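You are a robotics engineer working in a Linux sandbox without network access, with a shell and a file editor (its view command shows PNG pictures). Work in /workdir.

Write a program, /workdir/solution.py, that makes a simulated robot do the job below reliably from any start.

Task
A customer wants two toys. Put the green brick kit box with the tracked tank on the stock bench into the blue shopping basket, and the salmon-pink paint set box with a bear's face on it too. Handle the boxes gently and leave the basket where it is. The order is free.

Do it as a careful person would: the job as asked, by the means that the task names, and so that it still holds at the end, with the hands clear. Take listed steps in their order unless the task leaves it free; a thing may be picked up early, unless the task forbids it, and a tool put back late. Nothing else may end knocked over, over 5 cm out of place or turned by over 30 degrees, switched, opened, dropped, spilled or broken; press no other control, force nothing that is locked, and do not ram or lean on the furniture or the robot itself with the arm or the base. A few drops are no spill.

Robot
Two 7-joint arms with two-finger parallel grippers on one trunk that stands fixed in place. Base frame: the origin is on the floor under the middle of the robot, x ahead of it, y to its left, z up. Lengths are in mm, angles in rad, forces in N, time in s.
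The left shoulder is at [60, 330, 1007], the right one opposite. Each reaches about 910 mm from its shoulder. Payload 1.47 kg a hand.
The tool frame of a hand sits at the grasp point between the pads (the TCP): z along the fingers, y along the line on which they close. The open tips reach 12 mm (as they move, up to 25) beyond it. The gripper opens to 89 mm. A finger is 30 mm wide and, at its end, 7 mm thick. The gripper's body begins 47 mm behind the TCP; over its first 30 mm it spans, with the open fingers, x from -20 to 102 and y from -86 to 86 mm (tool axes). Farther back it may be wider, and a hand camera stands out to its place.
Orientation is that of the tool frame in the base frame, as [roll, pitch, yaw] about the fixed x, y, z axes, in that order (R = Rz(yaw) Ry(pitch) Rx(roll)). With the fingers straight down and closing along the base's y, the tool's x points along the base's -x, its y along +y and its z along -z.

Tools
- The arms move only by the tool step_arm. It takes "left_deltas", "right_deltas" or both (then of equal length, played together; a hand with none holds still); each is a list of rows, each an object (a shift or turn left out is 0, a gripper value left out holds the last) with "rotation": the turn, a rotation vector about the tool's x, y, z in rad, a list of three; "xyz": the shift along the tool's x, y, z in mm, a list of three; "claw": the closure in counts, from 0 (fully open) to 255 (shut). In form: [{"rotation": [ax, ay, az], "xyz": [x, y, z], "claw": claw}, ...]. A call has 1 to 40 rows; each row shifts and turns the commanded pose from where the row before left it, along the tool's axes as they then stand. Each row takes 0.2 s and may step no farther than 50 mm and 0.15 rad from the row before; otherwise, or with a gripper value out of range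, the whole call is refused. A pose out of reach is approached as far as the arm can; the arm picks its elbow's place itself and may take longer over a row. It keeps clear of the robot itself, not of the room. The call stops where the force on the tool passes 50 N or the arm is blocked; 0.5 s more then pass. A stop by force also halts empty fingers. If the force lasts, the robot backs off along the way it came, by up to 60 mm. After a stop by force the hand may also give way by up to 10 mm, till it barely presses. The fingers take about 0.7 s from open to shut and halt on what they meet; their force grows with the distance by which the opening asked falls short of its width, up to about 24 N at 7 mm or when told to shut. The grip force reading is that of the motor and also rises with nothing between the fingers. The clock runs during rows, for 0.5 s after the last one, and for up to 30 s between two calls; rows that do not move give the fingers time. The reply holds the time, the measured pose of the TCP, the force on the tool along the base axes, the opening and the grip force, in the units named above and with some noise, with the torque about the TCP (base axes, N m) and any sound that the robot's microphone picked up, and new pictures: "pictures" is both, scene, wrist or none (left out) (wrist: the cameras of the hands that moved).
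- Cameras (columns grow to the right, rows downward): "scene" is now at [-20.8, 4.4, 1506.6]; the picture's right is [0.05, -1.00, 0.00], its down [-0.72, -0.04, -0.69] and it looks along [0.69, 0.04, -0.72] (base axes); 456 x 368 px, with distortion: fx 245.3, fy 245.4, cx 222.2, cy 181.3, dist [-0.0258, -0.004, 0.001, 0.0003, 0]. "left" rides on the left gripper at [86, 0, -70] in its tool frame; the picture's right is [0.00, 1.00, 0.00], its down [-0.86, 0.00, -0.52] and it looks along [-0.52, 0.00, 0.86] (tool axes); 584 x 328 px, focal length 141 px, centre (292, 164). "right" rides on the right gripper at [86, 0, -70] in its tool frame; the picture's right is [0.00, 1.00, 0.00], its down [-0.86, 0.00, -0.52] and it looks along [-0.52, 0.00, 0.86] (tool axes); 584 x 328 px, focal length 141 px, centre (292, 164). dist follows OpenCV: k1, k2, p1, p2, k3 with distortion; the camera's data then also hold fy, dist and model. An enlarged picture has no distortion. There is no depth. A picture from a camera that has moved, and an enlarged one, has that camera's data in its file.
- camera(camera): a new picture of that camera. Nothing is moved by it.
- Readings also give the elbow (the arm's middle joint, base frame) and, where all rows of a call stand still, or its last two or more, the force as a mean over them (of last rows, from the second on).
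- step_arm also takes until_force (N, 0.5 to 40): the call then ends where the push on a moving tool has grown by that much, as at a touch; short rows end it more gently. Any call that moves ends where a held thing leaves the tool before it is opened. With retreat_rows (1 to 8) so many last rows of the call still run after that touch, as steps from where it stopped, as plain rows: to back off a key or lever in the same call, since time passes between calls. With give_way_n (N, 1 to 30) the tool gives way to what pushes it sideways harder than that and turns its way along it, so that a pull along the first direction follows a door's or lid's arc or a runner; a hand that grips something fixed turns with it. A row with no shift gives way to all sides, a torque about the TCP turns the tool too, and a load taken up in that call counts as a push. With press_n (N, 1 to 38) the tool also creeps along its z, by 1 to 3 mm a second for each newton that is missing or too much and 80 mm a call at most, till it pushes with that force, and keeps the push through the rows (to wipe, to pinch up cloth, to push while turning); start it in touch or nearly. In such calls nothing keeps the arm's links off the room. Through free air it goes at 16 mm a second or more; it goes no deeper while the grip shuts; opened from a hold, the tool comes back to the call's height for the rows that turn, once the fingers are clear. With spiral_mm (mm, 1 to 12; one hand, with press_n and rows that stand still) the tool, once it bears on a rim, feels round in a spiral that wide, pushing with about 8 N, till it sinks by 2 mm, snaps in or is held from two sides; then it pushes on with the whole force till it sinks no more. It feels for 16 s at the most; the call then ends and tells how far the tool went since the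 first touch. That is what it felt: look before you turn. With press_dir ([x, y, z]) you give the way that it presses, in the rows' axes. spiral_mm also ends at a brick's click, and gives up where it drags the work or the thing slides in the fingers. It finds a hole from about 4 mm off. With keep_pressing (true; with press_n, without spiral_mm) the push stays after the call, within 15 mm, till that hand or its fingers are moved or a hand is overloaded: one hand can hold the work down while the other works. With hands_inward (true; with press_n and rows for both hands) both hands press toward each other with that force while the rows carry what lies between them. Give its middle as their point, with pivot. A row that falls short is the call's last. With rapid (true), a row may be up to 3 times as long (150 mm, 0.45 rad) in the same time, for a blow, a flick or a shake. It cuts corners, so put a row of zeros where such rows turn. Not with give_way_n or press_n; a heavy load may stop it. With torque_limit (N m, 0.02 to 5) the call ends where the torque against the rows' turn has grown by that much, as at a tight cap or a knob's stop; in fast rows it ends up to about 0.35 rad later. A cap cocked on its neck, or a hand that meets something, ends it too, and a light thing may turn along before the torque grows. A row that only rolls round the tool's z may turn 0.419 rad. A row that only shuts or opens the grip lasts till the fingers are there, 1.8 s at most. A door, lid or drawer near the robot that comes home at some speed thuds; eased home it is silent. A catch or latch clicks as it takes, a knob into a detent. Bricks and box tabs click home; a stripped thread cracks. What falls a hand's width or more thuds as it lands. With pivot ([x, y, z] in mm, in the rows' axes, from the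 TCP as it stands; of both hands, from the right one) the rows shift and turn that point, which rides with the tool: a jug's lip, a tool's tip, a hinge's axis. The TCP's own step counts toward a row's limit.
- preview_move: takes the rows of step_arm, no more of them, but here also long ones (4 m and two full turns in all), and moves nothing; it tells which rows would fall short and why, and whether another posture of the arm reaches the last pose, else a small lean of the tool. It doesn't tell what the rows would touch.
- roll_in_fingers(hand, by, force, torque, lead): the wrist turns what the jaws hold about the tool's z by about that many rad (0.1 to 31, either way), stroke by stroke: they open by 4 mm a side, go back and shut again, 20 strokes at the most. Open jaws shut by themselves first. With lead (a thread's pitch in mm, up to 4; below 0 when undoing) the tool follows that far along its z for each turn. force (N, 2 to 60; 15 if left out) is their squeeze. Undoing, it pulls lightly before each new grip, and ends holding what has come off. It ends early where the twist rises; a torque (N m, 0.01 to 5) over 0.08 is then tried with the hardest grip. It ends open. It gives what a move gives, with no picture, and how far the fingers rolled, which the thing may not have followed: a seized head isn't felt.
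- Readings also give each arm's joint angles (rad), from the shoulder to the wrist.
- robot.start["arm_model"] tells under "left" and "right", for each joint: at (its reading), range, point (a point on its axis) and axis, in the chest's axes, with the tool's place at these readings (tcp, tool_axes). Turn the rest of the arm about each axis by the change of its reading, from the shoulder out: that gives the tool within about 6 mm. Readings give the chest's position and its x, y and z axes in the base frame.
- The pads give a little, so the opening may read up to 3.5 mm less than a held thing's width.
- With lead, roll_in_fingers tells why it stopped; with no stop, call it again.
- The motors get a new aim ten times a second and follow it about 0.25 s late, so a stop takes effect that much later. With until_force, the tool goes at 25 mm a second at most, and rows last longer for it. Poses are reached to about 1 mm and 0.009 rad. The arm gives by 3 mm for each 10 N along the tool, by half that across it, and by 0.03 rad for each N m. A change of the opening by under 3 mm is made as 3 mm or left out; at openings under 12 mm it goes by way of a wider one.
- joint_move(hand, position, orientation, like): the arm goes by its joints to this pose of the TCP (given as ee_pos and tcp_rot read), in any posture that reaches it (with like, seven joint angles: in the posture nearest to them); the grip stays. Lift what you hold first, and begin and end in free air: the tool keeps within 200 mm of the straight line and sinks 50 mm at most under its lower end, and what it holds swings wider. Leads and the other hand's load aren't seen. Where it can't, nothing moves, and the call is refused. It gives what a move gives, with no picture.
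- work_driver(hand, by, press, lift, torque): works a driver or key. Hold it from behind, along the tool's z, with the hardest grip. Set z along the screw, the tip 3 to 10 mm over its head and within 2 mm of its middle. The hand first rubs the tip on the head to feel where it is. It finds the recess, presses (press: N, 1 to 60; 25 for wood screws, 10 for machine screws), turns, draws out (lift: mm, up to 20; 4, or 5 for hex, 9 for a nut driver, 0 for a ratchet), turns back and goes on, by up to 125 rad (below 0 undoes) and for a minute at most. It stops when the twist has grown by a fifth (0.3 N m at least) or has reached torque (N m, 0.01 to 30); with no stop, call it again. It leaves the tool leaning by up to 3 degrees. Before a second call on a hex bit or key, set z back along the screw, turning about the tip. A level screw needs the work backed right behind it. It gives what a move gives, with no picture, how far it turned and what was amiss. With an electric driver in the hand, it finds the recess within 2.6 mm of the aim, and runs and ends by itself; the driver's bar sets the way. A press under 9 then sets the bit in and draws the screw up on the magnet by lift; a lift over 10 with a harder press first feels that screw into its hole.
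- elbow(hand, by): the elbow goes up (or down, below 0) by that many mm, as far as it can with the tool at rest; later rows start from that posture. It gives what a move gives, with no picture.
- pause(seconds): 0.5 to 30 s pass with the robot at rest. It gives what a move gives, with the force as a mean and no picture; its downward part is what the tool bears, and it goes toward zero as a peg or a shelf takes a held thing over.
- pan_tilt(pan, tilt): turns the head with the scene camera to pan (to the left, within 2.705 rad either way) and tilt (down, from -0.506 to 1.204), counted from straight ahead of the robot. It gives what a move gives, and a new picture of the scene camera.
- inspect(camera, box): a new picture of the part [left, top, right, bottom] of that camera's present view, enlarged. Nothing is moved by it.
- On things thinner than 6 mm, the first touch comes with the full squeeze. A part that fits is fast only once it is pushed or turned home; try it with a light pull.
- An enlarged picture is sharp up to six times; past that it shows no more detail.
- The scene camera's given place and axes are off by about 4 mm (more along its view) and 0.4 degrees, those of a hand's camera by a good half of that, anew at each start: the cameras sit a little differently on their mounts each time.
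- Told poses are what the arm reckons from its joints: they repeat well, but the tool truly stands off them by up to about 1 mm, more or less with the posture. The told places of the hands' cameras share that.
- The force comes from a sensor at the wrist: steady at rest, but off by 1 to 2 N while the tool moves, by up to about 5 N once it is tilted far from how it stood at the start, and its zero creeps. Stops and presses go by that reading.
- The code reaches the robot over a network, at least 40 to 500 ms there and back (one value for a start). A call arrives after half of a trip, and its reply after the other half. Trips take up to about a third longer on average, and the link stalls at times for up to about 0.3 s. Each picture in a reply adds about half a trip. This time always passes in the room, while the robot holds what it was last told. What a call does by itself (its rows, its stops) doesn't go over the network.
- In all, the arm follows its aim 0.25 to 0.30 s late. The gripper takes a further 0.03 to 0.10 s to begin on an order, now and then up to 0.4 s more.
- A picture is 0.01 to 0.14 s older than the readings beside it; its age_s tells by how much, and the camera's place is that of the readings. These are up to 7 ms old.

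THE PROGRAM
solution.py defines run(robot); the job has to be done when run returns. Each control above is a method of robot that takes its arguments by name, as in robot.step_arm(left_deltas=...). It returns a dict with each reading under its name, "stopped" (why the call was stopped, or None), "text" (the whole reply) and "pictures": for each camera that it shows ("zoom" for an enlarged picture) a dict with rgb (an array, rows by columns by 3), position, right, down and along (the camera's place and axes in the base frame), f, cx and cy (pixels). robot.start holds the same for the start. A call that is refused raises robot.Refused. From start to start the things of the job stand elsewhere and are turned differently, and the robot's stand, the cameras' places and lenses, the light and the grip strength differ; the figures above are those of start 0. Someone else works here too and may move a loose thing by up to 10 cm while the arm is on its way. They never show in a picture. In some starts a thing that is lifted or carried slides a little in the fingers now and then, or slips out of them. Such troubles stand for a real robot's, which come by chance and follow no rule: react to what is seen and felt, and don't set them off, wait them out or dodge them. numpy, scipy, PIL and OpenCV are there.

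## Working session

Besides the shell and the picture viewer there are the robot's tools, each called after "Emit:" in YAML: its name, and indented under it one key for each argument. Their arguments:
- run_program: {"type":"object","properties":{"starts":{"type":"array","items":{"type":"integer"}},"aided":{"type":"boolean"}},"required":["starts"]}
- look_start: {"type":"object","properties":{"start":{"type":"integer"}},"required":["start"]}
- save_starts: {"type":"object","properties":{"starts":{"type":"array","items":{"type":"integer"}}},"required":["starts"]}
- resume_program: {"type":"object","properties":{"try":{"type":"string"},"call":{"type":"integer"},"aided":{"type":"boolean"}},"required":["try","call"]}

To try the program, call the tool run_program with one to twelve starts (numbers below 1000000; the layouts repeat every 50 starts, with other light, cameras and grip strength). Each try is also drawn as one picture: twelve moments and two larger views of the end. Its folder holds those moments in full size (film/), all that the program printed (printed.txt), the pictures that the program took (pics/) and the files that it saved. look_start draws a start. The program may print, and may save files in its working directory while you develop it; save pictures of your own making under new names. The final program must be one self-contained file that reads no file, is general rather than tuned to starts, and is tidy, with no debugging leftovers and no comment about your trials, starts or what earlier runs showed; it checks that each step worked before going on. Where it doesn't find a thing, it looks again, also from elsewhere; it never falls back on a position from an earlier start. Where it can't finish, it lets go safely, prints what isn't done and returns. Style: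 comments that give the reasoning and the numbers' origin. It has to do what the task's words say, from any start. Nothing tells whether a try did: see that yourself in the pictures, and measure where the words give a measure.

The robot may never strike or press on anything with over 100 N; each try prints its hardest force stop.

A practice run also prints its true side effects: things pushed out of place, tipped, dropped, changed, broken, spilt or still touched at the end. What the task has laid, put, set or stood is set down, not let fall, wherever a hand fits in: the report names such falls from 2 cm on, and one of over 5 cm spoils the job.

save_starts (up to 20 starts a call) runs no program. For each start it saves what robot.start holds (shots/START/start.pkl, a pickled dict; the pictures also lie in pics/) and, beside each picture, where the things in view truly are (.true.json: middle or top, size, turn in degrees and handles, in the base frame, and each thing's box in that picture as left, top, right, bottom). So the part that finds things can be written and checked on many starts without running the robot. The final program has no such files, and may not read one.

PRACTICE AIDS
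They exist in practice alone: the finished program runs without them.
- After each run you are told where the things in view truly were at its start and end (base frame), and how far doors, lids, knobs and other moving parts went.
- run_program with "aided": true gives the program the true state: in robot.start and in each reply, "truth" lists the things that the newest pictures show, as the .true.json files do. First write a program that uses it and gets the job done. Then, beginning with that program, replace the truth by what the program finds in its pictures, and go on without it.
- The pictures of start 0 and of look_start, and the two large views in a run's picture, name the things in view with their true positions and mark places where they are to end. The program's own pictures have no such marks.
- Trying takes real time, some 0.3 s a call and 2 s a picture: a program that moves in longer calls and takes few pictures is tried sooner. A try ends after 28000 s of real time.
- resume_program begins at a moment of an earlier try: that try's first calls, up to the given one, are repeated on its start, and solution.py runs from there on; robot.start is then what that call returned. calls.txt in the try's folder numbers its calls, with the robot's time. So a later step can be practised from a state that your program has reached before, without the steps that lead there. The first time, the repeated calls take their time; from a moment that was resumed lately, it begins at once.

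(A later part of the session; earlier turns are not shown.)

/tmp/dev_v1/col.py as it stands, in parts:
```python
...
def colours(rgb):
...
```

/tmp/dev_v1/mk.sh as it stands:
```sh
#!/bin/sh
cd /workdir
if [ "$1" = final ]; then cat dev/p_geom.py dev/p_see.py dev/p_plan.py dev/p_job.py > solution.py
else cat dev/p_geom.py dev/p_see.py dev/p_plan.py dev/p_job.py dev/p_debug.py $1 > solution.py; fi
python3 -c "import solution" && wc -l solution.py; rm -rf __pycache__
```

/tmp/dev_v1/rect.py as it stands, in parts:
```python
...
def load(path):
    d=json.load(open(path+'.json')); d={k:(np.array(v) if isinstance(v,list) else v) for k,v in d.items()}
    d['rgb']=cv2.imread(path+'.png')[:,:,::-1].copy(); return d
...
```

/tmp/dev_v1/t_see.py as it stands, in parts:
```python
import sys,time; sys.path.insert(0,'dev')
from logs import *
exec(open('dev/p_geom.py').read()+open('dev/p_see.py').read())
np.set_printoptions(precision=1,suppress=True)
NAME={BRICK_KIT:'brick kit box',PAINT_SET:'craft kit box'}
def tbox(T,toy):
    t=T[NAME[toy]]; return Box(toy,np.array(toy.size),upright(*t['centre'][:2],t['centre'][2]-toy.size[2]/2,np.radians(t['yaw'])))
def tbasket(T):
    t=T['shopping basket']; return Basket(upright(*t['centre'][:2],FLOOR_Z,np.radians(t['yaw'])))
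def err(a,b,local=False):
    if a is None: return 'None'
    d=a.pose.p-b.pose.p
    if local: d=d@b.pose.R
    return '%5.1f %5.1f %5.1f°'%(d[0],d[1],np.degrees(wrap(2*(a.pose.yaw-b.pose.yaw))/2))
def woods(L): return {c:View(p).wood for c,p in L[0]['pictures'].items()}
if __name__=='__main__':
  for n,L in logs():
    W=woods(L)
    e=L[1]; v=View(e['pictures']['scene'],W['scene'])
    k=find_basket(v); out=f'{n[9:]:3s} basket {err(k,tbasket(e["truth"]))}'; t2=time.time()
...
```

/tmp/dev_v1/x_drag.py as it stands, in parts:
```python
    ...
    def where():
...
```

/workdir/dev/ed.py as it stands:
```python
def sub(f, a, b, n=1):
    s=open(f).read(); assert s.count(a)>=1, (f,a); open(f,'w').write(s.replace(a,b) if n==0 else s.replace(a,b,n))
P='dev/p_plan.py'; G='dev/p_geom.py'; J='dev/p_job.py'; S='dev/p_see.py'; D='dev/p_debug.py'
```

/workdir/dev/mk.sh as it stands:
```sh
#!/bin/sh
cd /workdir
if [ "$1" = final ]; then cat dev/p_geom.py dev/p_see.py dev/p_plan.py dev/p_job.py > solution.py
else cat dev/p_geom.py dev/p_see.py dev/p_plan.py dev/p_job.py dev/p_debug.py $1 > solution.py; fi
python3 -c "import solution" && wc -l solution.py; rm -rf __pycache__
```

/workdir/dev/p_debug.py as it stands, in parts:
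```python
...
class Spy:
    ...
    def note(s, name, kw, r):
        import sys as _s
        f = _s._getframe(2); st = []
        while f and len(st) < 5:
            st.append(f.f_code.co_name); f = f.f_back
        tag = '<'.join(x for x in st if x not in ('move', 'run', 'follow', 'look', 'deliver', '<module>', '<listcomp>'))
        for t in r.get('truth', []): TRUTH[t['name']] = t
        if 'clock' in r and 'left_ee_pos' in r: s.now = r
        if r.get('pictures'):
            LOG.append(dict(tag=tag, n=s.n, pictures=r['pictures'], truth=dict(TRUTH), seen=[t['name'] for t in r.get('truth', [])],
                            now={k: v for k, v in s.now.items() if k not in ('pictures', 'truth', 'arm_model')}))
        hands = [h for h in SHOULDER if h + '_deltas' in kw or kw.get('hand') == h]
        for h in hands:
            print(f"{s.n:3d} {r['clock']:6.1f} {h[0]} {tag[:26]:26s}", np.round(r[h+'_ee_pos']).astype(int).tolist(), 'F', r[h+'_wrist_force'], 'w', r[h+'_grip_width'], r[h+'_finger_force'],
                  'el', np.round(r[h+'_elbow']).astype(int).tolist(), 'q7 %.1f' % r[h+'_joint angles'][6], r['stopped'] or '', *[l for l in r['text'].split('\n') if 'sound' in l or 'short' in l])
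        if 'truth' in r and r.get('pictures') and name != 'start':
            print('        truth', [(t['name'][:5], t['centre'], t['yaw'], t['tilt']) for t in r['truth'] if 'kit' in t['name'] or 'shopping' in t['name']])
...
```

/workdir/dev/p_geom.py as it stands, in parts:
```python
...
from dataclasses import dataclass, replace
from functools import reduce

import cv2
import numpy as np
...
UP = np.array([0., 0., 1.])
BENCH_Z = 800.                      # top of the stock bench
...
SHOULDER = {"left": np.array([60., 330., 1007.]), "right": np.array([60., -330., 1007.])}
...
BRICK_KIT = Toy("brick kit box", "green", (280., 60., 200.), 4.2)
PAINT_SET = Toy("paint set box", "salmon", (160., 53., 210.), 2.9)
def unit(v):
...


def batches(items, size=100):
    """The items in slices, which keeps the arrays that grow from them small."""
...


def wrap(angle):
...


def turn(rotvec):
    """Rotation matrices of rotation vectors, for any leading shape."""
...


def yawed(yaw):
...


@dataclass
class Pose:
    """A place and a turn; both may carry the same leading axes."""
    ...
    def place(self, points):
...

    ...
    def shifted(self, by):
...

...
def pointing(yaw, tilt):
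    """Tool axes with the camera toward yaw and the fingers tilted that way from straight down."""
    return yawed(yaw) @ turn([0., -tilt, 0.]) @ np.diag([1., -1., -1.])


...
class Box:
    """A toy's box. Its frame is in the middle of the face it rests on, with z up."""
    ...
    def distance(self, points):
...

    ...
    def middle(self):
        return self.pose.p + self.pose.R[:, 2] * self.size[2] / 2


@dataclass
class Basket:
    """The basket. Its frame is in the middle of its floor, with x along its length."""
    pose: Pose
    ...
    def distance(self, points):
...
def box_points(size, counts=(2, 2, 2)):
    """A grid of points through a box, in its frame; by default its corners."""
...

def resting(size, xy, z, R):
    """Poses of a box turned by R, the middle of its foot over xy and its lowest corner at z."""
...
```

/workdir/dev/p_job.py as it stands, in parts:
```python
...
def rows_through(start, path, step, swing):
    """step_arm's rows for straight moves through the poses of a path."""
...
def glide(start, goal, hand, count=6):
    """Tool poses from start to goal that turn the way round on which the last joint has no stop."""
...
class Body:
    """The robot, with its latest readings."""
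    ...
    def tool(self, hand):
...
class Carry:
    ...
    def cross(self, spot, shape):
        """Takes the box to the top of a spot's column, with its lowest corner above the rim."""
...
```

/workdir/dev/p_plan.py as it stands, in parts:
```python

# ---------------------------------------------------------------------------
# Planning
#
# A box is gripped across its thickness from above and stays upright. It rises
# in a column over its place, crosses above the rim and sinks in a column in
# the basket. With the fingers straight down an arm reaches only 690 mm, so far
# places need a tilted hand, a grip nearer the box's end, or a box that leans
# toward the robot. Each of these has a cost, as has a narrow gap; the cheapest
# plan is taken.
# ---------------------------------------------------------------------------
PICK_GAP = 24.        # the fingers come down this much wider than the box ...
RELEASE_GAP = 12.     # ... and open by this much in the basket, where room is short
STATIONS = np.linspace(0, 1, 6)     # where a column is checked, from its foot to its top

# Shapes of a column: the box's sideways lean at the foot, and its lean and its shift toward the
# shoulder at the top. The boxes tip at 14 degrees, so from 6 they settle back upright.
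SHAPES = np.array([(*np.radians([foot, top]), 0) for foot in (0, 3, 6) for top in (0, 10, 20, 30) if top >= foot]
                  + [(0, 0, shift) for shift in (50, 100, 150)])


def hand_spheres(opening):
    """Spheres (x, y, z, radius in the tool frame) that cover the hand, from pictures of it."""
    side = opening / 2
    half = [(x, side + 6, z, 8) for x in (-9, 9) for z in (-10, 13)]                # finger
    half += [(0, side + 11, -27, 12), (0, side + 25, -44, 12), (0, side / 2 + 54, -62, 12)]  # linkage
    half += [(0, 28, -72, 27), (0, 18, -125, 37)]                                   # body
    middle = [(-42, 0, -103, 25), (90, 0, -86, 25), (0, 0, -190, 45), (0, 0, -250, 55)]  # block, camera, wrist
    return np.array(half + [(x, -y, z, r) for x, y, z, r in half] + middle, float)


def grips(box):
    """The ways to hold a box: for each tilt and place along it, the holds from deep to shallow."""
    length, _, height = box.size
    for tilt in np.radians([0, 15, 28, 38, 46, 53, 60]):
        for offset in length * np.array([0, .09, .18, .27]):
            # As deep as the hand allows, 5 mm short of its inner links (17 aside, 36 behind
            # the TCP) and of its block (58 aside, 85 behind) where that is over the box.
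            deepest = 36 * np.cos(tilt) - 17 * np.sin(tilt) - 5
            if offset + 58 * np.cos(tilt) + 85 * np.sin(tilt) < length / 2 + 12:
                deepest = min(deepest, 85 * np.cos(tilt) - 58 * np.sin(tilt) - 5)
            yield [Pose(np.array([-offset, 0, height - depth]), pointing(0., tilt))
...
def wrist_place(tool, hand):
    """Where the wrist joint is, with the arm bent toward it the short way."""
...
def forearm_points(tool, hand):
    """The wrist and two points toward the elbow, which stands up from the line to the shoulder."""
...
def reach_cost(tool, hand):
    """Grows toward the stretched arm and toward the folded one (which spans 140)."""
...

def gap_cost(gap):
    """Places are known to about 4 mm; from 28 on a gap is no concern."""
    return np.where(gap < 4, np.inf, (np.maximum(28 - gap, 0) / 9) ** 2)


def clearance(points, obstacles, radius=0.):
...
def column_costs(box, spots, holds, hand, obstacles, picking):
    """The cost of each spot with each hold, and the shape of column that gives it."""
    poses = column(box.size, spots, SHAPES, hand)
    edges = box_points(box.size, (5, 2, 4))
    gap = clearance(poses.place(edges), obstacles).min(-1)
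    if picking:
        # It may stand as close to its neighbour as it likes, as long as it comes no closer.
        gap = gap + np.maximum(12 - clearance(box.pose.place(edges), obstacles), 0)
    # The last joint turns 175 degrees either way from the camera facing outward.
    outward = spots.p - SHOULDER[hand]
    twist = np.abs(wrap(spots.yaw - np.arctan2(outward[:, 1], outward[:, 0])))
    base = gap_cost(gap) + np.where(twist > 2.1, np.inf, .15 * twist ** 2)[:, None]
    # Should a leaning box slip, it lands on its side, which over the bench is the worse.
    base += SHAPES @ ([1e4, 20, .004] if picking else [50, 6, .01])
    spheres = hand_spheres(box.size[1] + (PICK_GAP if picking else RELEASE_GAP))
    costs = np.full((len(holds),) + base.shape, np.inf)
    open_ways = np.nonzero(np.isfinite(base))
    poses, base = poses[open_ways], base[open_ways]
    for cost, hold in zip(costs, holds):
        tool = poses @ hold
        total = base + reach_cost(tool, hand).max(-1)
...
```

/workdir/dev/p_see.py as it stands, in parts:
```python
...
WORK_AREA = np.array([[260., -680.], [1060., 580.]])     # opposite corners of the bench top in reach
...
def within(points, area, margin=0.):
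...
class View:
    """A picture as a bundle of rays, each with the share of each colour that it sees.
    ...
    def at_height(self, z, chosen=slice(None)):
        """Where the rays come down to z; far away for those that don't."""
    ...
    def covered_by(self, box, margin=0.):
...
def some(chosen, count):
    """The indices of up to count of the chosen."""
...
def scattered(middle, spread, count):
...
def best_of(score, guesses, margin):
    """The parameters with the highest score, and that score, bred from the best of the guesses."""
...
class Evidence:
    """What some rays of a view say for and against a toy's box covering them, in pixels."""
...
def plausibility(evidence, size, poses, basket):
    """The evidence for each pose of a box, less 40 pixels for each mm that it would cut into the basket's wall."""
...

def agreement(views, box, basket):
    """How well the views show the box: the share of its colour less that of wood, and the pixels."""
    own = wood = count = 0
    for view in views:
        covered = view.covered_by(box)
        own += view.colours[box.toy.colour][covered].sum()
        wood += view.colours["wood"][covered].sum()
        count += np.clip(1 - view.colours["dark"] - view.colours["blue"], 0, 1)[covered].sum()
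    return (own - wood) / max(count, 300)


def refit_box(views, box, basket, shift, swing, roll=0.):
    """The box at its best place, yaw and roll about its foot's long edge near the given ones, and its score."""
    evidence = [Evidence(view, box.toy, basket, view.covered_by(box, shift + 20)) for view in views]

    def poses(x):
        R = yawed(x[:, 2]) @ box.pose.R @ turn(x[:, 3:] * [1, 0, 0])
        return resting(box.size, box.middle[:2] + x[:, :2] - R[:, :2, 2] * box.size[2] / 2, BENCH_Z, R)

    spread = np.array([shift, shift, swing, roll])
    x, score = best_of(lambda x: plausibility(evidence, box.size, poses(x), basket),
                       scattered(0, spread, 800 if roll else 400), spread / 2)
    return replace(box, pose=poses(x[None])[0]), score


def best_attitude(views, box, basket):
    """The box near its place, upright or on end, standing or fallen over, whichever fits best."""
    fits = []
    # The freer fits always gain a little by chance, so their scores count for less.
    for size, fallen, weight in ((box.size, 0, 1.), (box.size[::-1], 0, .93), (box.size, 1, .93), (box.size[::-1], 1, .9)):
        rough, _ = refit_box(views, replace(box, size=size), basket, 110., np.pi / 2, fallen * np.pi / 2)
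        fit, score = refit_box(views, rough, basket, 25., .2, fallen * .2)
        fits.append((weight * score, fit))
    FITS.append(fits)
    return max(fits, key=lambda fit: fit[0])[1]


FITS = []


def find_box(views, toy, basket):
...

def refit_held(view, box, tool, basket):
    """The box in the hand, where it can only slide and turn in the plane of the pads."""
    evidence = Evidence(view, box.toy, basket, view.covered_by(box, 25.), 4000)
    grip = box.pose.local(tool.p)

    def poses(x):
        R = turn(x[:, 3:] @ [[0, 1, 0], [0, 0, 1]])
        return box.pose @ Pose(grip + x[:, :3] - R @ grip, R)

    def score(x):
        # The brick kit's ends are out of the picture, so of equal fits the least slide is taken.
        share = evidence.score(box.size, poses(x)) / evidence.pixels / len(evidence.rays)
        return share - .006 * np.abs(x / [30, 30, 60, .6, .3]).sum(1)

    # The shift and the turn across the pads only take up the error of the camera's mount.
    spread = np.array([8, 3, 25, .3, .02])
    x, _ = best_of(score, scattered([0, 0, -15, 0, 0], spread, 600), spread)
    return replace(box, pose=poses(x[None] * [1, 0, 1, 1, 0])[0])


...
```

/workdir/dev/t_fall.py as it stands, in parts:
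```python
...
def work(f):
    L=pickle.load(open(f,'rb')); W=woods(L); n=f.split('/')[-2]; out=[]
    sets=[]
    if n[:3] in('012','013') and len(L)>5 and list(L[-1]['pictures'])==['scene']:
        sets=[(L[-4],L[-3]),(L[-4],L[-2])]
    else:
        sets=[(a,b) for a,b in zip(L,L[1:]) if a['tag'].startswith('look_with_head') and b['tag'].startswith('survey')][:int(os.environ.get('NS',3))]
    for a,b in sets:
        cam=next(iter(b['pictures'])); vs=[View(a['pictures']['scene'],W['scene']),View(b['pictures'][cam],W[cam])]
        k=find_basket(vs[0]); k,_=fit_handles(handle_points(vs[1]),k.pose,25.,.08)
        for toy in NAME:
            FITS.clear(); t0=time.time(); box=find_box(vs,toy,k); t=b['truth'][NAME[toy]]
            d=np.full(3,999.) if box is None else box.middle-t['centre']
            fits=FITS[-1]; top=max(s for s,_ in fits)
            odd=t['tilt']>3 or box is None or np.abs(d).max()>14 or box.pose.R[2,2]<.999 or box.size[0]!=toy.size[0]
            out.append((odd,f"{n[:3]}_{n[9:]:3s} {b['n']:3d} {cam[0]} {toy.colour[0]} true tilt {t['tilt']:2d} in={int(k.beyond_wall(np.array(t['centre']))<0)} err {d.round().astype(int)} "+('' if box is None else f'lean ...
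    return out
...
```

View /workdir/pics/v1.png

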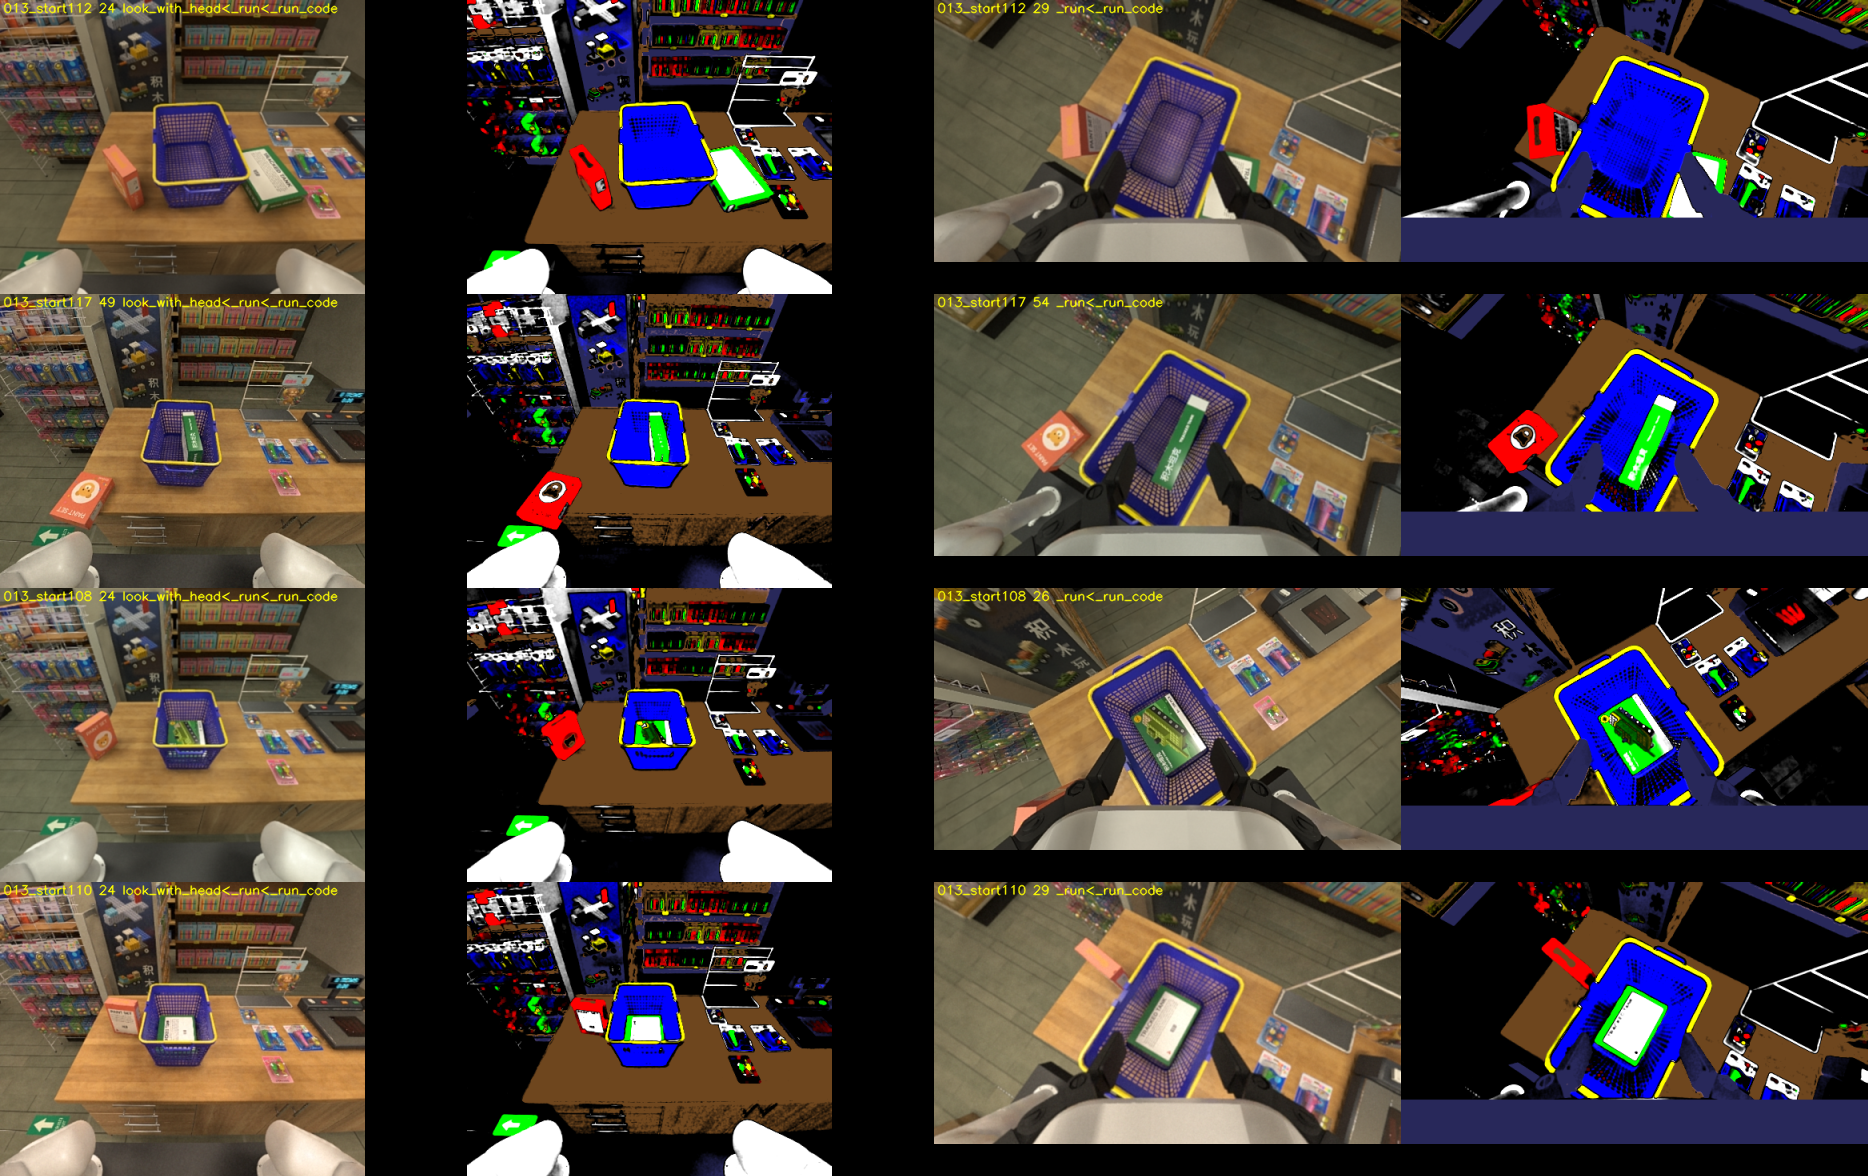

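```bash
cd /workdir; python3 - <<'E'
import sys; sys.path.insert(0,'dev')
from ed import *
s=open(S).read()
a=s.index('def agreement'); b=s.index('def refit_held')
s=s[:a]+'''def agreement(views, box, basket):
    """How well the views show the box: the share of its own colour and its labels, less that of wood."""
    own, white, wood, count = 0, 0, 0, 0
    for view in views:
        seen = {name: share[view.covered_by(box)] for name, share in view.colours.items()}
        own, white, wood = own + seen[box.toy.colour].sum(), white + seen["white"].sum(), wood + seen["wood"].sum()
        count += np.clip(1 - seen["dark"] - seen["blue"], 0, 1).sum()
    return (own + min(white, own) - wood) / max(count, 300)


def on_bench(size, xy, R):
    """Poses of a box that is turned by R and lies on the bench with its middle over xy."""
    return resting(size, xy[..., :2] - R[..., :2, 2] * size[2] / 2, BENCH_Z, R)


def refit_box(views, box, basket, shift, swing, roll=0.):
    """The box at its best place, yaw and sideways roll near the given ones, and its score."""
    evidence = [Evidence(view, box.toy, basket, view.covered_by(box, shift + 20)) for view in views]

    def poses(x):
        R = yawed(x[:, 2]) @ box.pose.R @ turn(x[:, 3:] * [1, 0, 0])
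        return on_bench(box.size, box.middle[:2] + x[:, :2], R)

    spread = np.array([shift, shift, swing, roll])
    x, score = best_of(lambda x: plausibility(evidence, box.size, poses(x), basket),
                       scattered(0, spread, 800 if roll else 400), spread / 2)
    return replace(box, pose=poses(x[None])[0]), score


def best_attitude(views, toy, place, basket):
    """The toy's box near a place: upright, on end, flat or leaning, whichever fits best."""
    size, fits = np.array(toy.size), []
    # An unlikely attitude has to fit clearly better, a freer one too, as it gains by chance.
    for size, R, roll, weight in ((size, np.eye(3), 0., 1.), (size[::-1], np.eye(3), 0., .93), (size, FLAT, 0., .95),
                                  (size, np.eye(3), 1.4, .85), (size[::-1], np.eye(3), 1.4, .85)):
        rough, _ = refit_box(views, Box(toy, size, on_bench(size, place, R)), basket, 110., np.pi / 2, roll)
        fit, score = refit_box(views, rough, basket, 25., .2, roll / 7)
        fits.append((weight * score, fit))
    FITS.append(fits)
    return max(fits, key=lambda fit: fit[0])[1]


FITS = []


def find_box(views, toy, basket):
    """The toy's box, anywhere on the bench or in the basket; None if the views don't show it."""
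    size, rng = np.array(toy.size), np.random.default_rng(0)
    places, evidence = [], []
    for view in views:
        over_bench = within(view.at_height(BENCH_Z + 100), WORK_AREA, 100.)
        own = some(over_bench & (view.colours[toy.colour] > .5), 600)
        places.append(view.at_height(BENCH_Z + rng.uniform(40, 200, len(own)), own))
        evidence.append(Evidence(view, toy, basket, over_bench, 6000))
    places = np.concatenate(places)
    places = places[within(places, WORK_AREA)]
    yaws = yawed(rng.uniform(0, np.pi, len(places)))
    found = []
    if len(places):
        scores = np.max([sum(e.score(size, on_bench(size, places, R)) for e in evidence) for R in (yaws, yaws @ FLAT)], 0)
    # Goods on the shelves have these colours too, so the best few places are tried.
    while len(places) and len(found) < 6:
        best = places[scores.argmax()]
        box = best_attitude(views, toy, best, basket)
        found.append((agreement(views, box, basket), box))
        if found[-1][0] > .5:
            break
        far = np.linalg.norm((places - best)[:, :2], axis=1) > 170
        places, scores = places[far], scores[far]
    return max(found + [(.35, None)], key=lambda fit: fit[0])[1]


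'''+s[b:]
open(S,'w').write(s)
sub(G,'''@dataclass
class Pose:''','''FLAT = turn([np.pi / 2, 0., 0.])    # lays an upright box on its broad side


@dataclass
class Pose:''')
sub('dev/t_fall.py',"fits=FITS[-1];","fits=next((f for f in FITS if any(b_ is box for _,b_ in f)),FITS[-1]); others=[agreement(vs,max(f,key=lambda x:x[0])[1],k) for f in FITS if f is not fits];")
sub('dev/t_fall.py',"f' n{len(FITS)} {time.time()-t0:.0f}s'","f' n{len(FITS)} {max(others+[0]):.2f}'")
E
export OMP_NUM_THREADS=1; time python3 dev/t_fall.py 'runs/012_start10[15]/log2.pkl' 'runs/012_start113/log2.pkl' 'runs/013*/log2.pkl'
```

```text
012_101  26 l g true tilt 74 in=0 err [ 11 -40 -26] lean 90 h200 ag 0.71 0.82 0.45 1.00 0.98 0.96 n1 0.00
012_101  29 r g true tilt 74 in=0 err [ 23 -42 -26] lean 90 h200 ag 0.69 0.82 0.55 1.00 0.95 0.92 n1 0.00
012_105  26 l g true tilt 90 in=0 err [ 3 -3  0] lean 90 h200 ag 0.60 0.53 0.04 1.00 0.86 0.87 n1 0.00
012_105  29 r g true tilt 90 in=0 err [ 2 -3  0] lean 90 h200 ag 0.52 0.67 0.60 1.00 0.95 0.92 n1 0.00
012_113  26 l g true tilt 85 in=0 err [ 1 -2 -2] lean 75 h280 ag 0.60 0.66 0.23 0.82 0.87 1.00 n1 0.00
012_113  29 r g true tilt 85 in=0 err [ 1 -2 -6] lean 77 h280 ag 0.51 0.86 0.60 0.96 0.98 1.00 n1 0.00
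013_100  26 r g true tilt 90 in=0 err [  1 -34  17] lean 80 h200 ag 0.61 0.75 0.49 0.99 1.00 0.92 n1 0.00
013_100  36 r g true tilt 90 in=0 err [  7 -36   0] lean 90 h200 ag 0.58 0.67 0.70 1.00 0.92 0.89 n1 0.00
013_106  44 l g true tilt 89 in=1 err [  4   7 -13] lean 90 h200 ag 0.58 0.07 0.10 1.00 0.90 0.90 n1 0.00
013_106  47 r g true tilt 89 in=1 err [ -4   3 -13] lean 90 h200 ag 0.57 0.03 -0.05 1.00 0.91 0.92 n1 0.00
013_108  26 l g true tilt 90 in=1 err [ 0 -3 -3] lean 90 h200 ag 0.63 0.11 0.08 1.00 0.95 0.95 n1 0.00
013_108  29 r g true tilt 90 in=1 err [ 3 -2 -3] lean 90 h200 ag 0.61 0.16 0.11 1.00 0.92 0.89 n1 0.00
013_110  26 l g true tilt 90 in=1 err [ 2  0 -3] lean 90 h200 ag 0.53 0.30 0.17 1.00 0.87 0.91 n1 0.00
013_110  29 r g true tilt 90 in=1 err [ 1 -3 -3] lean 90 h200 ag 0.49 0.26 0.20 1.00 0.95 0.90 n6 0.49
013_112  26 l g true tilt 90 in=0 err [ 3 -5  0] lean 90 h200 ag 0.49 0.53 0.12 1.00 0.86 0.89 n6 0.49
013_112  29 r g true tilt 90 in=0 err [ 4 -4  0] lean 90 h200 ag 0.50 0.76 0.57 1.00 0.84 0.83 n6 0.50
013_115  51 l s true tilt 90 in=0 err [-5  4  0] lean 90 h210 ag 0.83 0.57 0.81 1.00 0.95 0.84 n2 0.04
013_115  54 r s true tilt 90 in=0 err [-5  7  0] lean 90 h210 ag 0.84 0.35 0.55 1.00 0.83 0.89 n1 0.00
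013_116  86 l g true tilt 90 in=1 err [ 2  3 -4] lean 36 h280 ag 0.80 0.54 0.60 0.29 0.61 1.00 n1 0.00
013_116  89 r g true tilt 90 in=1 err [ 2 -1 -5] lean 36 h280 ag 0.78 0.48 0.47 0.21 0.62 1.00 n1 0.00
013_117  51 l s true tilt 90 in=0 err [ 7 32  0] lean 90 h210 ag 0.61 0.59 0.40 1.00 0.73 0.65 n4 0.44
013_117  54 r s true tilt 90 in=0 err [-3  4  0] lean 90 h210 ag 0.79 0.59 0.72 1.00 0.88 0.93 n1 0.00
013_118  26 l g true tilt 90 in=0 err [ -1 -27  -1] lean 90 h200 ag 0.63 0.47 -0.02 1.00 0.88 0.89 n1 0.00
013_118  29 r g true tilt 90 in=0 err [  2 -29  -1] lean 90 h200 ag 0.68 0.76 0.43 1.00 0.89 0.88 n1 0.00
30 plain; margins [1.06, 1.09, 1.1, 1.1, 1.11, 1.11] agree [0.47, 0.52, 0.54, 0.55, 0.56, 0.58]
real	2m21.279s
user	4m29.501s
sys	0m0.619s
```

```bash
cd /workdir; cat > dev/x_prev.py <<'E'

def level(psi):
    z = np.array([np.cos(psi), np.sin(psi), 0]); x = np.array([-np.sin(psi), np.cos(psi), 0]) * (1 if psi >= 0 else -1)
    return np.stack([x, np.cross(z, x), z], 1)
def _run(robot):
    body = Body(robot); hand = 'right'; first = True
    for y in (-450, -350, -250, -150, -50, 100, 250):
        line = ''
        for psi in np.radians([60, 45, 25, -25, -45, -60]):
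            grip = Pose(np.array([260., y, 830.]), level(psi))
            off = grip.shifted(-60 * unit(grip.R[:, 2] + [1, 0, 0]))
            stand = Pose(np.array([450., y, 1070.]), turn([0, np.pi / 2, 0]) @ grip.R)
            high = Pose(np.array([330., y, 1200.]), stand.R)
            path = list(glide(body.tool(hand), high, hand, 3)) + [off.shifted(200 * UP), off, grip, Pose(np.array([310., y, 1010.]), turn([0, np.pi / 4, 0]) @ grip.R), stand]
            rows = rows_through(body.tool(hand), path, 2000., 3.)
            r = robot.preview_move(right_deltas=rows)
            if first: print({k: v for k, v in r.items() if k != 'truth'}); first = False
            print(y, round(np.degrees(psi)), r['text'][:260].replace('\n', ' '))
E
dev/mk.sh dev/x_prev.py; sed -i "s/hands = \[h for h in SHOULDER if h + '_deltas' in kw or kw.get('hand') == h\]/hands = [h for h in SHOULDER if (h + '_deltas' in kw or kw.get('hand') == h) and name != 'preview_move']/" dev/p_debug.py; dev/mk.sh dev/x_prev.py
```

```text
1090 solution.py
1090 solution.py
```

Emit:
resume_program:
  try: "013_start112"
  call: 31
  aided: true

```text
start 112: the program ran to its end; ended at 79 s after 42 calls; force stops 0; side effects: kit tank was dropped, not set down; brick kit box was let fall 28 cm into its place; picture: runs/014_start112/film.png
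truly, at the start (base frame, mm): brick kit box middle [401.0, -437.0, 900.0], turned -8.0 degrees; shopping basket middle [559.0, -58.0, 908.0], turned 4.0 degrees; craft kit box middle [441.0, 206.0, 905.0], turned -141.0 degrees; left basket handle middle [394.0, -70.0, 1021.0], turned to -0.0 degrees (shut 0.0, open 97.0)
truly, at the end (base frame, mm): brick kit box middle [513.0, -367.0, 830.0], turned 14.0 degrees; shopping basket middle [559.0, -57.0, 908.0], turned 5.0 degrees; craft kit box middle [441.0, 206.0, 905.0], turned -141.0 degrees
truly, parts that move: left basket handle turns from 0 (shut) to 97 (open) degrees: -0 at the start, -0 to -0 on the way, -0 at the end; right basket handle turns from 0 (shut) to 97 (open) degrees: -0 at the start, -0 to -0 on the way, -0 at the end
```

```bash
cd /workdir; grep -v '^ *$' runs/014_start112/printed.txt | cut -c1-330 | head -8;  grep -v '^ *$' runs/014_start112/printed.txt | tail -n +9 | cut -c1-150
```

```text
{'stopped': None, 'text': "right hand would fall short: row 5, 6 (row 5: the arm would meet the robot's body; short by 42.0 mm and 0.0 rad; another posture of the arm reaches the last pose)", 'right hand would fall short': "row 5, 6 (row 5: the arm would meet the robot's body; short by 42.0 mm and 0.0 rad; another posture of the
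-450 60 right hand would fall short: row 5, 6 (row 5: the arm would meet the robot's body; short by 42.0 mm and 0.0 rad; another posture of the arm reaches the last pose)
-450 45 right hand would fall short: row 5, 6 (row 5: the arm would meet the robot's body; short by 35.0 mm and 0.0 rad; another posture of the arm reaches the last pose)
-450 25 right hand would fall short: row 4, 5, 6, 7 (row 4: the arm would meet the robot's body; short by 6.0 mm and 0.035 rad; another posture of the arm reaches the last pose)
-450 -25 right hand would fall short: row 4, 5, 6, 7, 8 (row 4: the arm would meet the robot's body; short by 56.0 mm and 0.401 rad; another posture of the arm reaches the last pose)
-450 -45 right hand would fall short: row 4, 5, 6, 7 (row 4: joint 4, 7 at its end (1 is at the shoulder); short by 44.0 mm and 0.314 rad; another posture of the arm reaches the last pose)
-450 -60 right hand would fall short: row 4, 5, 6, 7 (row 4: joint 4, 7 at its end (1 is at the shoulder); short by 43.0 mm and 0.314 rad; another posture of the arm reaches the last pose)
-350 60 right hand would fall short: row 4, 5, 6, 7 (row 4: the arm would meet the robot's body; short by 12.0 mm and 0.087 rad; another posture of the arm reaches the last pose)
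-350 45 right hand would fall short: row 4, 5, 6, 7 (row 4: the arm would meet the robot's body; short by 24.0 mm and 0.175 rad; another posture of th
-350 25 right hand would fall short: row 4, 5, 6, 7 (row 4: the arm would meet the robot's body; short by 29.0 mm and 0.209 rad; another posture of th
-350 -25 right hand would fall short: row 4, 5, 6, 7 (row 4: the arm would meet the robot's body; short by 51.0 mm and 0.367 rad; another posture of t
-350 -45 right hand would fall short: row 4, 5, 6, 7 (row 4: the arm would meet the robot's body; short by 39.0 mm and 0.279 rad; another posture of t
-350 -60 right hand would fall short: row 4, 5, 6, 7 (row 4: the arm would meet the robot's body; short by 25.0 mm and 0.175 rad; another posture of t
-250 60 right hand would fall short: row 4, 5, 6, 7 (row 4: the arm would meet the robot's body; short by 26.0 mm and 0.192 rad; another posture of th
-250 45 right hand would fall short: row 4, 5, 6, 7 (row 4: the arm would meet the robot's body; short by 61.0 mm and 0.454 rad; another posture of th
-250 25 right hand would fall short: row 4, 5, 6, 7, 8 (row 4: the arm would meet the robot's body; short by 54.0 mm and 0.401 rad; another posture of
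-250 -25 right hand would fall short: row 4, 5, 6, 7, 8 (row 4: the arm would meet the robot's body; short by 25.0 mm and 0.175 rad; another posture o
-250 -45 right hand would fall short: row 8 (row 8: joint 3, 7 at its end (1 is at the shoulder); short by 153.0 mm and 0.803 rad; another posture of 
-250 -60 right hand would fall short: row 4, 5, 6, 7, 8 (row 4: the arm would meet the robot's body; short by 12.0 mm and 0.087 rad; another posture o
-150 60 right hand would fall short: row 4, 5, 6, 7 (row 4: the arm would meet the robot's body; short by 77.0 mm and 0.576 rad; another posture of th
-150 45 right hand would fall short: row 4, 5, 6, 7 (row 4: the arm would meet the robot's body; short by 87.0 mm and 0.646 rad; another posture of th
-150 25 right hand would fall short: row 4, 5, 6, 7 (row 4: joint 4 at its end (1 is at the shoulder); short by 50.0 mm and 0.367 rad; another posture
-150 -25 right hand would fall short: row 5, 6, 7, 8 (row 5: the arm would meet the robot's body; short by 3.0 mm and 0.0 rad; another posture of the 
-150 -45 right hand would fall short: row 5, 6, 7, 8 (row 5: the arm would meet the robot's body; short by 90.0 mm and 0.0 rad; another posture of the
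-150 -60 right hand would fall short: row 5, 6, 7, 8 (row 5: the arm would meet the robot's body; short by 80.0 mm and 0.0 rad; another posture of the
-50 60 right hand would fall short: row 4, 5, 6, 7 (row 4: joint 4 at its end (1 is at the shoulder); short by 69.0 mm and 0.506 rad; another posture 
-50 45 right hand would fall short: row 4, 5, 6, 7 (row 4: joint 4 at its end (1 is at the shoulder); short by 59.0 mm and 0.419 rad; another posture 
-50 25 right hand would fall short: row 6 (row 6: the arm would meet the robot's body; short by 60.0 mm and 0.0 rad; another posture of the arm reache
-50 -25 right hand would fall short: row 4, 5, 6, 7 (row 4: the arm would meet the robot's body; short by 33.0 mm and 0.227 rad; another posture of th
-50 -45 right hand would fall short: row 4, 5, 6, 7, 8 (row 4: the arm would meet the other arm; short by 85.0 mm and 0.628 rad; another posture of th
-50 -60 right hand would fall short: row 4, 5, 6, 7 (row 4: the arm would meet the robot's body; short by 83.0 mm and 0.628 rad; another posture of th
100 60 right hand would fall short: row 7, 8 (row 7: joint 5 at its end (1 is at the shoulder); short by 108.0 mm and 0.436 rad; another posture of th
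100 45 right hand would fall short: row 5 (row 5: the arm would meet the robot's body; short by 4.0 mm and 0.0 rad; another posture of the arm reaches
100 25 right hand would fall short: row 5, 6 (row 5: the arm would meet the robot's body; short by 4.0 mm and 0.0 rad; another posture of the arm reac
100 -25 right hand would fall short: row 3, 4, 5, 6, 7, 8 (row 3: the arm is stretched; short by 52.0 mm and 0.14 rad; no clear posture reaches the la
100 -45 right hand would fall short: row 3, 4, 5, 6, 7, 8 (row 3: the arm is stretched; short by 90.0 mm and 0.244 rad; no clear posture reaches the l
100 -60 right hand would fall short: row 3, 4, 5, 6, 7, 8 (row 3: the arm is stretched; short by 102.0 mm and 0.279 rad; no clear posture reaches the 
250 60 right hand would fall short: row 4, 5, 6, 7 (row 4: the arm would meet the other arm; short by 42.0 mm and 0.297 rad; another posture of the ar
250 45 right hand would fall short: row 4, 5, 6, 7 (row 4: the arm would meet the other arm; short by 59.0 mm and 0.436 rad; another posture of the ar
250 25 right hand would fall short: row 4, 5, 6, 7 (row 4: the arm would meet the other arm; short by 60.0 mm and 0.436 rad; another posture of the ar
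250 -25 right hand would fall short: row 3, 4, 5, 6, 7, 8 (row 3: the arm is stretched; short by 189.0 mm and 0.384 rad; no clear posture reaches the 
250 -45 right hand would fall short: row 3, 4, 5, 6, 7, 8 (row 3: the arm is stretched; short by 226.0 mm and 0.471 rad; no clear posture reaches the 
250 -60 right hand would fall short: row 3, 4, 5, 6, 7, 8 (row 3: the arm is stretched; short by 244.0 mm and 0.559 rad; no clear posture reaches the 
```

```bash
cd /workdir; python3 - <<'E'
import sys; sys.path.insert(0,'dev')
from ed import *
sub(G,'''        return self.pose.p + self.pose.R[:, 2] * self.size[2] / 2
''','''        return self.pose.p + self.pose.R[:, 2] * self.size[2] / 2

    @property
    def stands(self):
        return self.pose.R[2, 2] > np.cos(.2)       # from 0.25 rad on it would tip
''')
open(S,'a').write('''

def bench_around(view, box):
    """How far ahead the bench's front edge is, and what lies on it near a box, a point to each 10 mm square."""
    points, wood = view.at_height(BENCH_Z), view.colours["wood"]
    near = within(points, np.array([[150., box.middle[1] - 400], [1000., box.middle[1] + 400]])) & ~view.covered_by(box, 15.)
    ahead = np.flatnonzero(near & (view.colours["blue"] < .5) & (points[:, 0] < 450))
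    ahead = ahead[np.argsort(points[ahead, 0])]
    edge = points[ahead[np.cumsum(wood[ahead] - .3).argmin()], 0]
    things = near & (wood + view.colours["dark"] < .1) & (points[:, 0] > edge + 15)
    return edge, 10 * np.unique(np.round(points[things] / 10), axis=0)
''')
open('dev/p_raise.py','w').write('''

# ---------------------------------------------------------------------------
# Planning for a box that has fallen flat
#
# Lying, it is too wide for a gripper. So both hands, shut, pinch it from two
# sides near one edge and swing that edge up. Where the farther hand can't get
# at it, the nearer one first draws it along the bench with a fingertip.
# ---------------------------------------------------------------------------
FINGERTIP = np.array([15., 0., 24.])      # in the tool frame: the shut fingers' edge on the camera's side


@dataclass
class Raising:
    shift: np.ndarray   # by this the box first has to be drawn
    paths: dict         # each hand's poses, from the lying box to the standing one
    cost: float


def fingertip_paths(points, yaws, hand, obstacles):
    """For each path of points: the cheapest way to follow it with a fingertip, and its cost."""
    yaws, tilts = (grid.ravel() for grid in np.meshgrid(yaws, np.radians([20, 35, 50])))
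    R = pointing(yaws, tilts)[:, None]
    tool = Pose(points[:, None] - R @ FINGERTIP, np.broadcast_to(R, (len(points), len(R)) + points.shape[1:] + (3,)))
    spheres = hand_spheres(0.)
    gap = np.minimum(clearance(tool.place(spheres[:, :3]), obstacles, spheres[:, 3]),
                     clearance(forearm_points(tool, hand), obstacles, 55.))
    # The arms' own mounts reach to 130 ahead.
    gap = np.minimum(gap, wrist_place(tool, hand)[..., 0] - 130)
    costs = (reach_cost(tool, hand) + gap_cost(gap) + twist_cost(tool.p, yaws[:, None], hand)).max(-1)
    return tool[np.arange(len(points)), costs.argmin(1)], costs.min(1)


def drawing_costs(box, shifts, obstacles, edge, clutter):
    """What it costs to draw a lying box straight along by each shift."""
    outline = box.pose.place(box_points(box.size, (7, 2, 7)))
    way = shifts[:, None, None] * np.linspace(0, 1, 11)[1:, None, None]
    gap = clearance(outline + way, obstacles).min(-1) + max(14 - clearance(outline, obstacles), 0)
    swept = (box.distance(clutter + 20 * UP - way) < 0).any(1).sum(-1)
    length = np.linalg.norm(shifts, axis=1)
    cost = np.where(length > 0, 6 + length / 100 + .3 * gap_cost(gap) + .5 * swept, 0)
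    return np.where((length > 0) & (box.middle[0] + shifts[:, 0] < edge + 50), np.inf, cost)


def swing_up(box, quarter, slide):
    """The size and the poses of a lying box as it swings up onto one of its four narrow faces."""
    size = box.size[::-1] if quarter % 2 else box.size
    share = np.linspace(0, 1, 13)[:, None]
    R = yawed(box.pose.yaw + quarter * np.pi / 2) @ turn((1 - share) * [np.pi / 2, 0, 0])
    # The edge that it turns on may at first slide toward the hands, by a share of its height.
    hinge = box.middle * [1, 1, 0] + BENCH_Z * UP + R[0, :, 2] * size[2] * (slide * np.minimum(1.5 * share, 1) - .5)
    return size, Pose(hinge + R[..., 1] * size[1] / 2, R)


def best_raising(box, obstacles, edge, clutter):
    """The cheapest way to stand a lying box up; None if there is none."""
    grid = np.mgrid[-450:31:30., -300:301:30., 0:1].reshape(3, -1).T
    plans = []
    for shifts in batches(grid, 20):
        drawing = drawing_costs(box, shifts, obstacles, edge, clutter)
        shifts, drawing = shifts[np.isfinite(drawing)], drawing[np.isfinite(drawing)]
        for quarter, slide in product(range(4), (0, .3, .6)) if len(shifts) else []:
            size, poses = swing_up(box, quarter, slide)
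            along = poses.R[0, :, 0]
            if abs(along[1]) < .55:     # the hands have to come from the left and the right
                continue
            standing = poses[-1].place(box_points(size, (5, 2, 4))) + shifts[:, None]
            costs = drawing + 2 * slide + gap_cost(clearance(standing, obstacles) - 10)
            costs += gap_cost(standing[..., 0].min(1) - edge)
            paths = {}
            for hand, side in zip(SHOULDER, np.sign(along[1]) * np.array([1, -1])):
                points = poses.place(np.array([[side * size[0] / 2, 0, size[2] - 25]]))[:, 0] + shifts[:, None]
                yaws = np.arctan2(*-side * along[1::-1]) + np.radians([-50, -25, 0, 25, 50])
                paths[hand], cost = fingertip_paths(points, yaws, hand, obstacles)
                costs += cost
            k = costs.argmin()
            plans.append(Raising(shifts[k], {hand: path[k] for hand, path in paths.items()}, costs[k]))
    return min((plan for plan in plans if np.isfinite(plan.cost)), key=lambda plan: plan.cost, default=None)
''')
sub(G,'from functools import reduce\n','from functools import reduce\nfrom itertools import product\n')
sub(G,"    return yawed(yaw) @ turn([0., -tilt, 0.]) @ np.diag([1., -1., -1.])","    return yawed(yaw) @ turn(np.multiply.outer(tilt, [0., -1., 0.])) @ np.diag([1., -1., -1.])")
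sub(P,'''    # The last joint turns 175 degrees either way from the camera facing outward.
    outward = spots.p - SHOULDER[hand]
    twist = np.abs(wrap(spots.yaw - np.arctan2(outward[:, 1], outward[:, 0])))
    base = gap_cost(gap) + np.where(twist > 2.1, np.inf, .15 * twist ** 2)[:, None]
''','''    base = gap_cost(gap) + twist_cost(spots.p, spots.yaw, hand)[:, None]
''')
sub(P,'''def gap_cost(gap):''','''def twist_cost(place, yaw, hand):
    """The last joint turns 175 degrees either way from the camera facing outward."""
    outward = place - SHOULDER[hand]
    twist = np.abs(wrap(yaw - np.arctan2(outward[..., 1], outward[..., 0])))
    return np.where(twist > 2.1, np.inf, .15 * twist ** 2)


def gap_cost(gap):''')
sub('dev/mk.sh','dev/p_plan.py','dev/p_plan.py dev/p_raise.py',0)
E
cat > dev/t_raise.py <<'E'
import sys; sys.path.insert(0,'dev')
from t_see import *
exec(open('dev/p_plan.py').read()+open('dev/p_raise.py').read())
np.set_printoptions(precision=0,suppress=True)
def flat(T,toy):
    t=T[NAME[toy]]; size=np.array(toy.size); return Box(toy,size,on_bench(size,np.array(t['centre']),yawed(np.radians(t['yaw']))@FLAT))
for r,toy in [('012_start101',BRICK_KIT),('012_start105',BRICK_KIT),('012_start113',BRICK_KIT),('013_start112',BRICK_KIT),('013_start118',BRICK_KIT),('013_start115',PAINT_SET),('013_start117',PAINT_SET)]:
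    L=pickle.load(open(f'runs/{r}/log2.pkl','rb')); W=woods(L); e=L[-2] if toy is BRICK_KIT else L[-3]; cam=next(iter(e['pictures'])); T=L[-1]['truth']
    box=flat(T,toy); k=tbasket(T); other=tbox(T,[t for t in NAME if t is not toy][0])
    edge,cl=bench_around(View(e['pictures'][cam],W[cam]),box); t0=time.time()
    p=best_raising(box,[k,other],300.,cl)
    print(r,box.middle,np.degrees(box.pose.yaw).round(),'basket',k.pose.p[:2],'edge',round(edge),len(cl),'%.0fs'%(time.time()-t0),None if p is None else (p.shift,round(p.cost,1)))
    if p:
        for h,path in p.paths.items(): print('     ',h,path.p[0],path.p[-1],np.degrees([path[0].yaw,np.arccos(-path.R[0,2,2])]))
E
export OMP_NUM_THREADS=1; python3 dev/t_raise.py
```

```text
012_start101 [ 619. -430.  830.] 170.0 basket [526. -27.] edge 450 2006 2s (array([-180.,  -30.,    0.]), np.float64(10.9))
      left [ 325. -320.  834.] [ 523. -355. 1059.] [-50.  50.]
      right [ 296. -557.  847.] [ 494. -592. 1072.] [55. 20.]
012_start105 [ 464. -300.  830.] 178.0 basket [570.  -4.] edge 450 2577 1s (array([0., 0., 0.]), np.float64(3.3))
      left [ 332. -177.  834.] [ 449. -181. 1059.] [-42.  50.]
      right [ 345. -422.  841.] [ 462. -426. 1066.] [88. 35.]
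012_start113 [ 581. -486.  830.] -44.0 basket [665. -54.] edge 450 1888 2s (array([-90.,  30.,   0.]), np.float64(8.4))
      left [ 319. -395.  841.] [ 420. -290.  986.] [-44.  35.]
      right [ 538. -629.  847.] [ 639. -525.  992.] [86. 20.]
013_start112 [ 513. -367.  830.] 14.0 basket [559. -57.] edge 450 2506 1s (array([0., 0., 0.]), np.float64(2.0))
      left [ 354. -286.  841.] [ 467. -258. 1066.] [-26.  35.]
      right [ 412. -510.  847.] [ 526. -482. 1072.] [54. 20.]
013_start118 [ 564. -382.  830.] 175.0 basket [633.  33.] edge 419 2035 1s (array([0., 0., 0.]), np.float64(1.4))
      left [ 438. -253.  834.] [ 555. -263. 1059.] [-45.  50.]
      right [ 422. -484.  847.] [ 539. -495. 1072.] [35. 20.]
013_start115 [473. 387. 826.] -126.0 basket [700. -50.] edge 450 2129 2s (array([0., 0., 0.]), np.float64(0.5))
      left [450. 520. 844.] [ 621.  396. 1002.] [-76.  20.]
      right [346. 348. 838.] [517. 224. 996.] [54. 35.]
013_start117 [349. 395. 826.] 77.0 basket [605. -24.] edge 450 2165 1s (array([0., 0., 0.]), np.float64(0.7))
      left [284. 516. 838.] [490. 469. 996.] [-78.  35.]
      right [239. 317. 844.] [ 445.  270. 1002.] [52. 20.]
```

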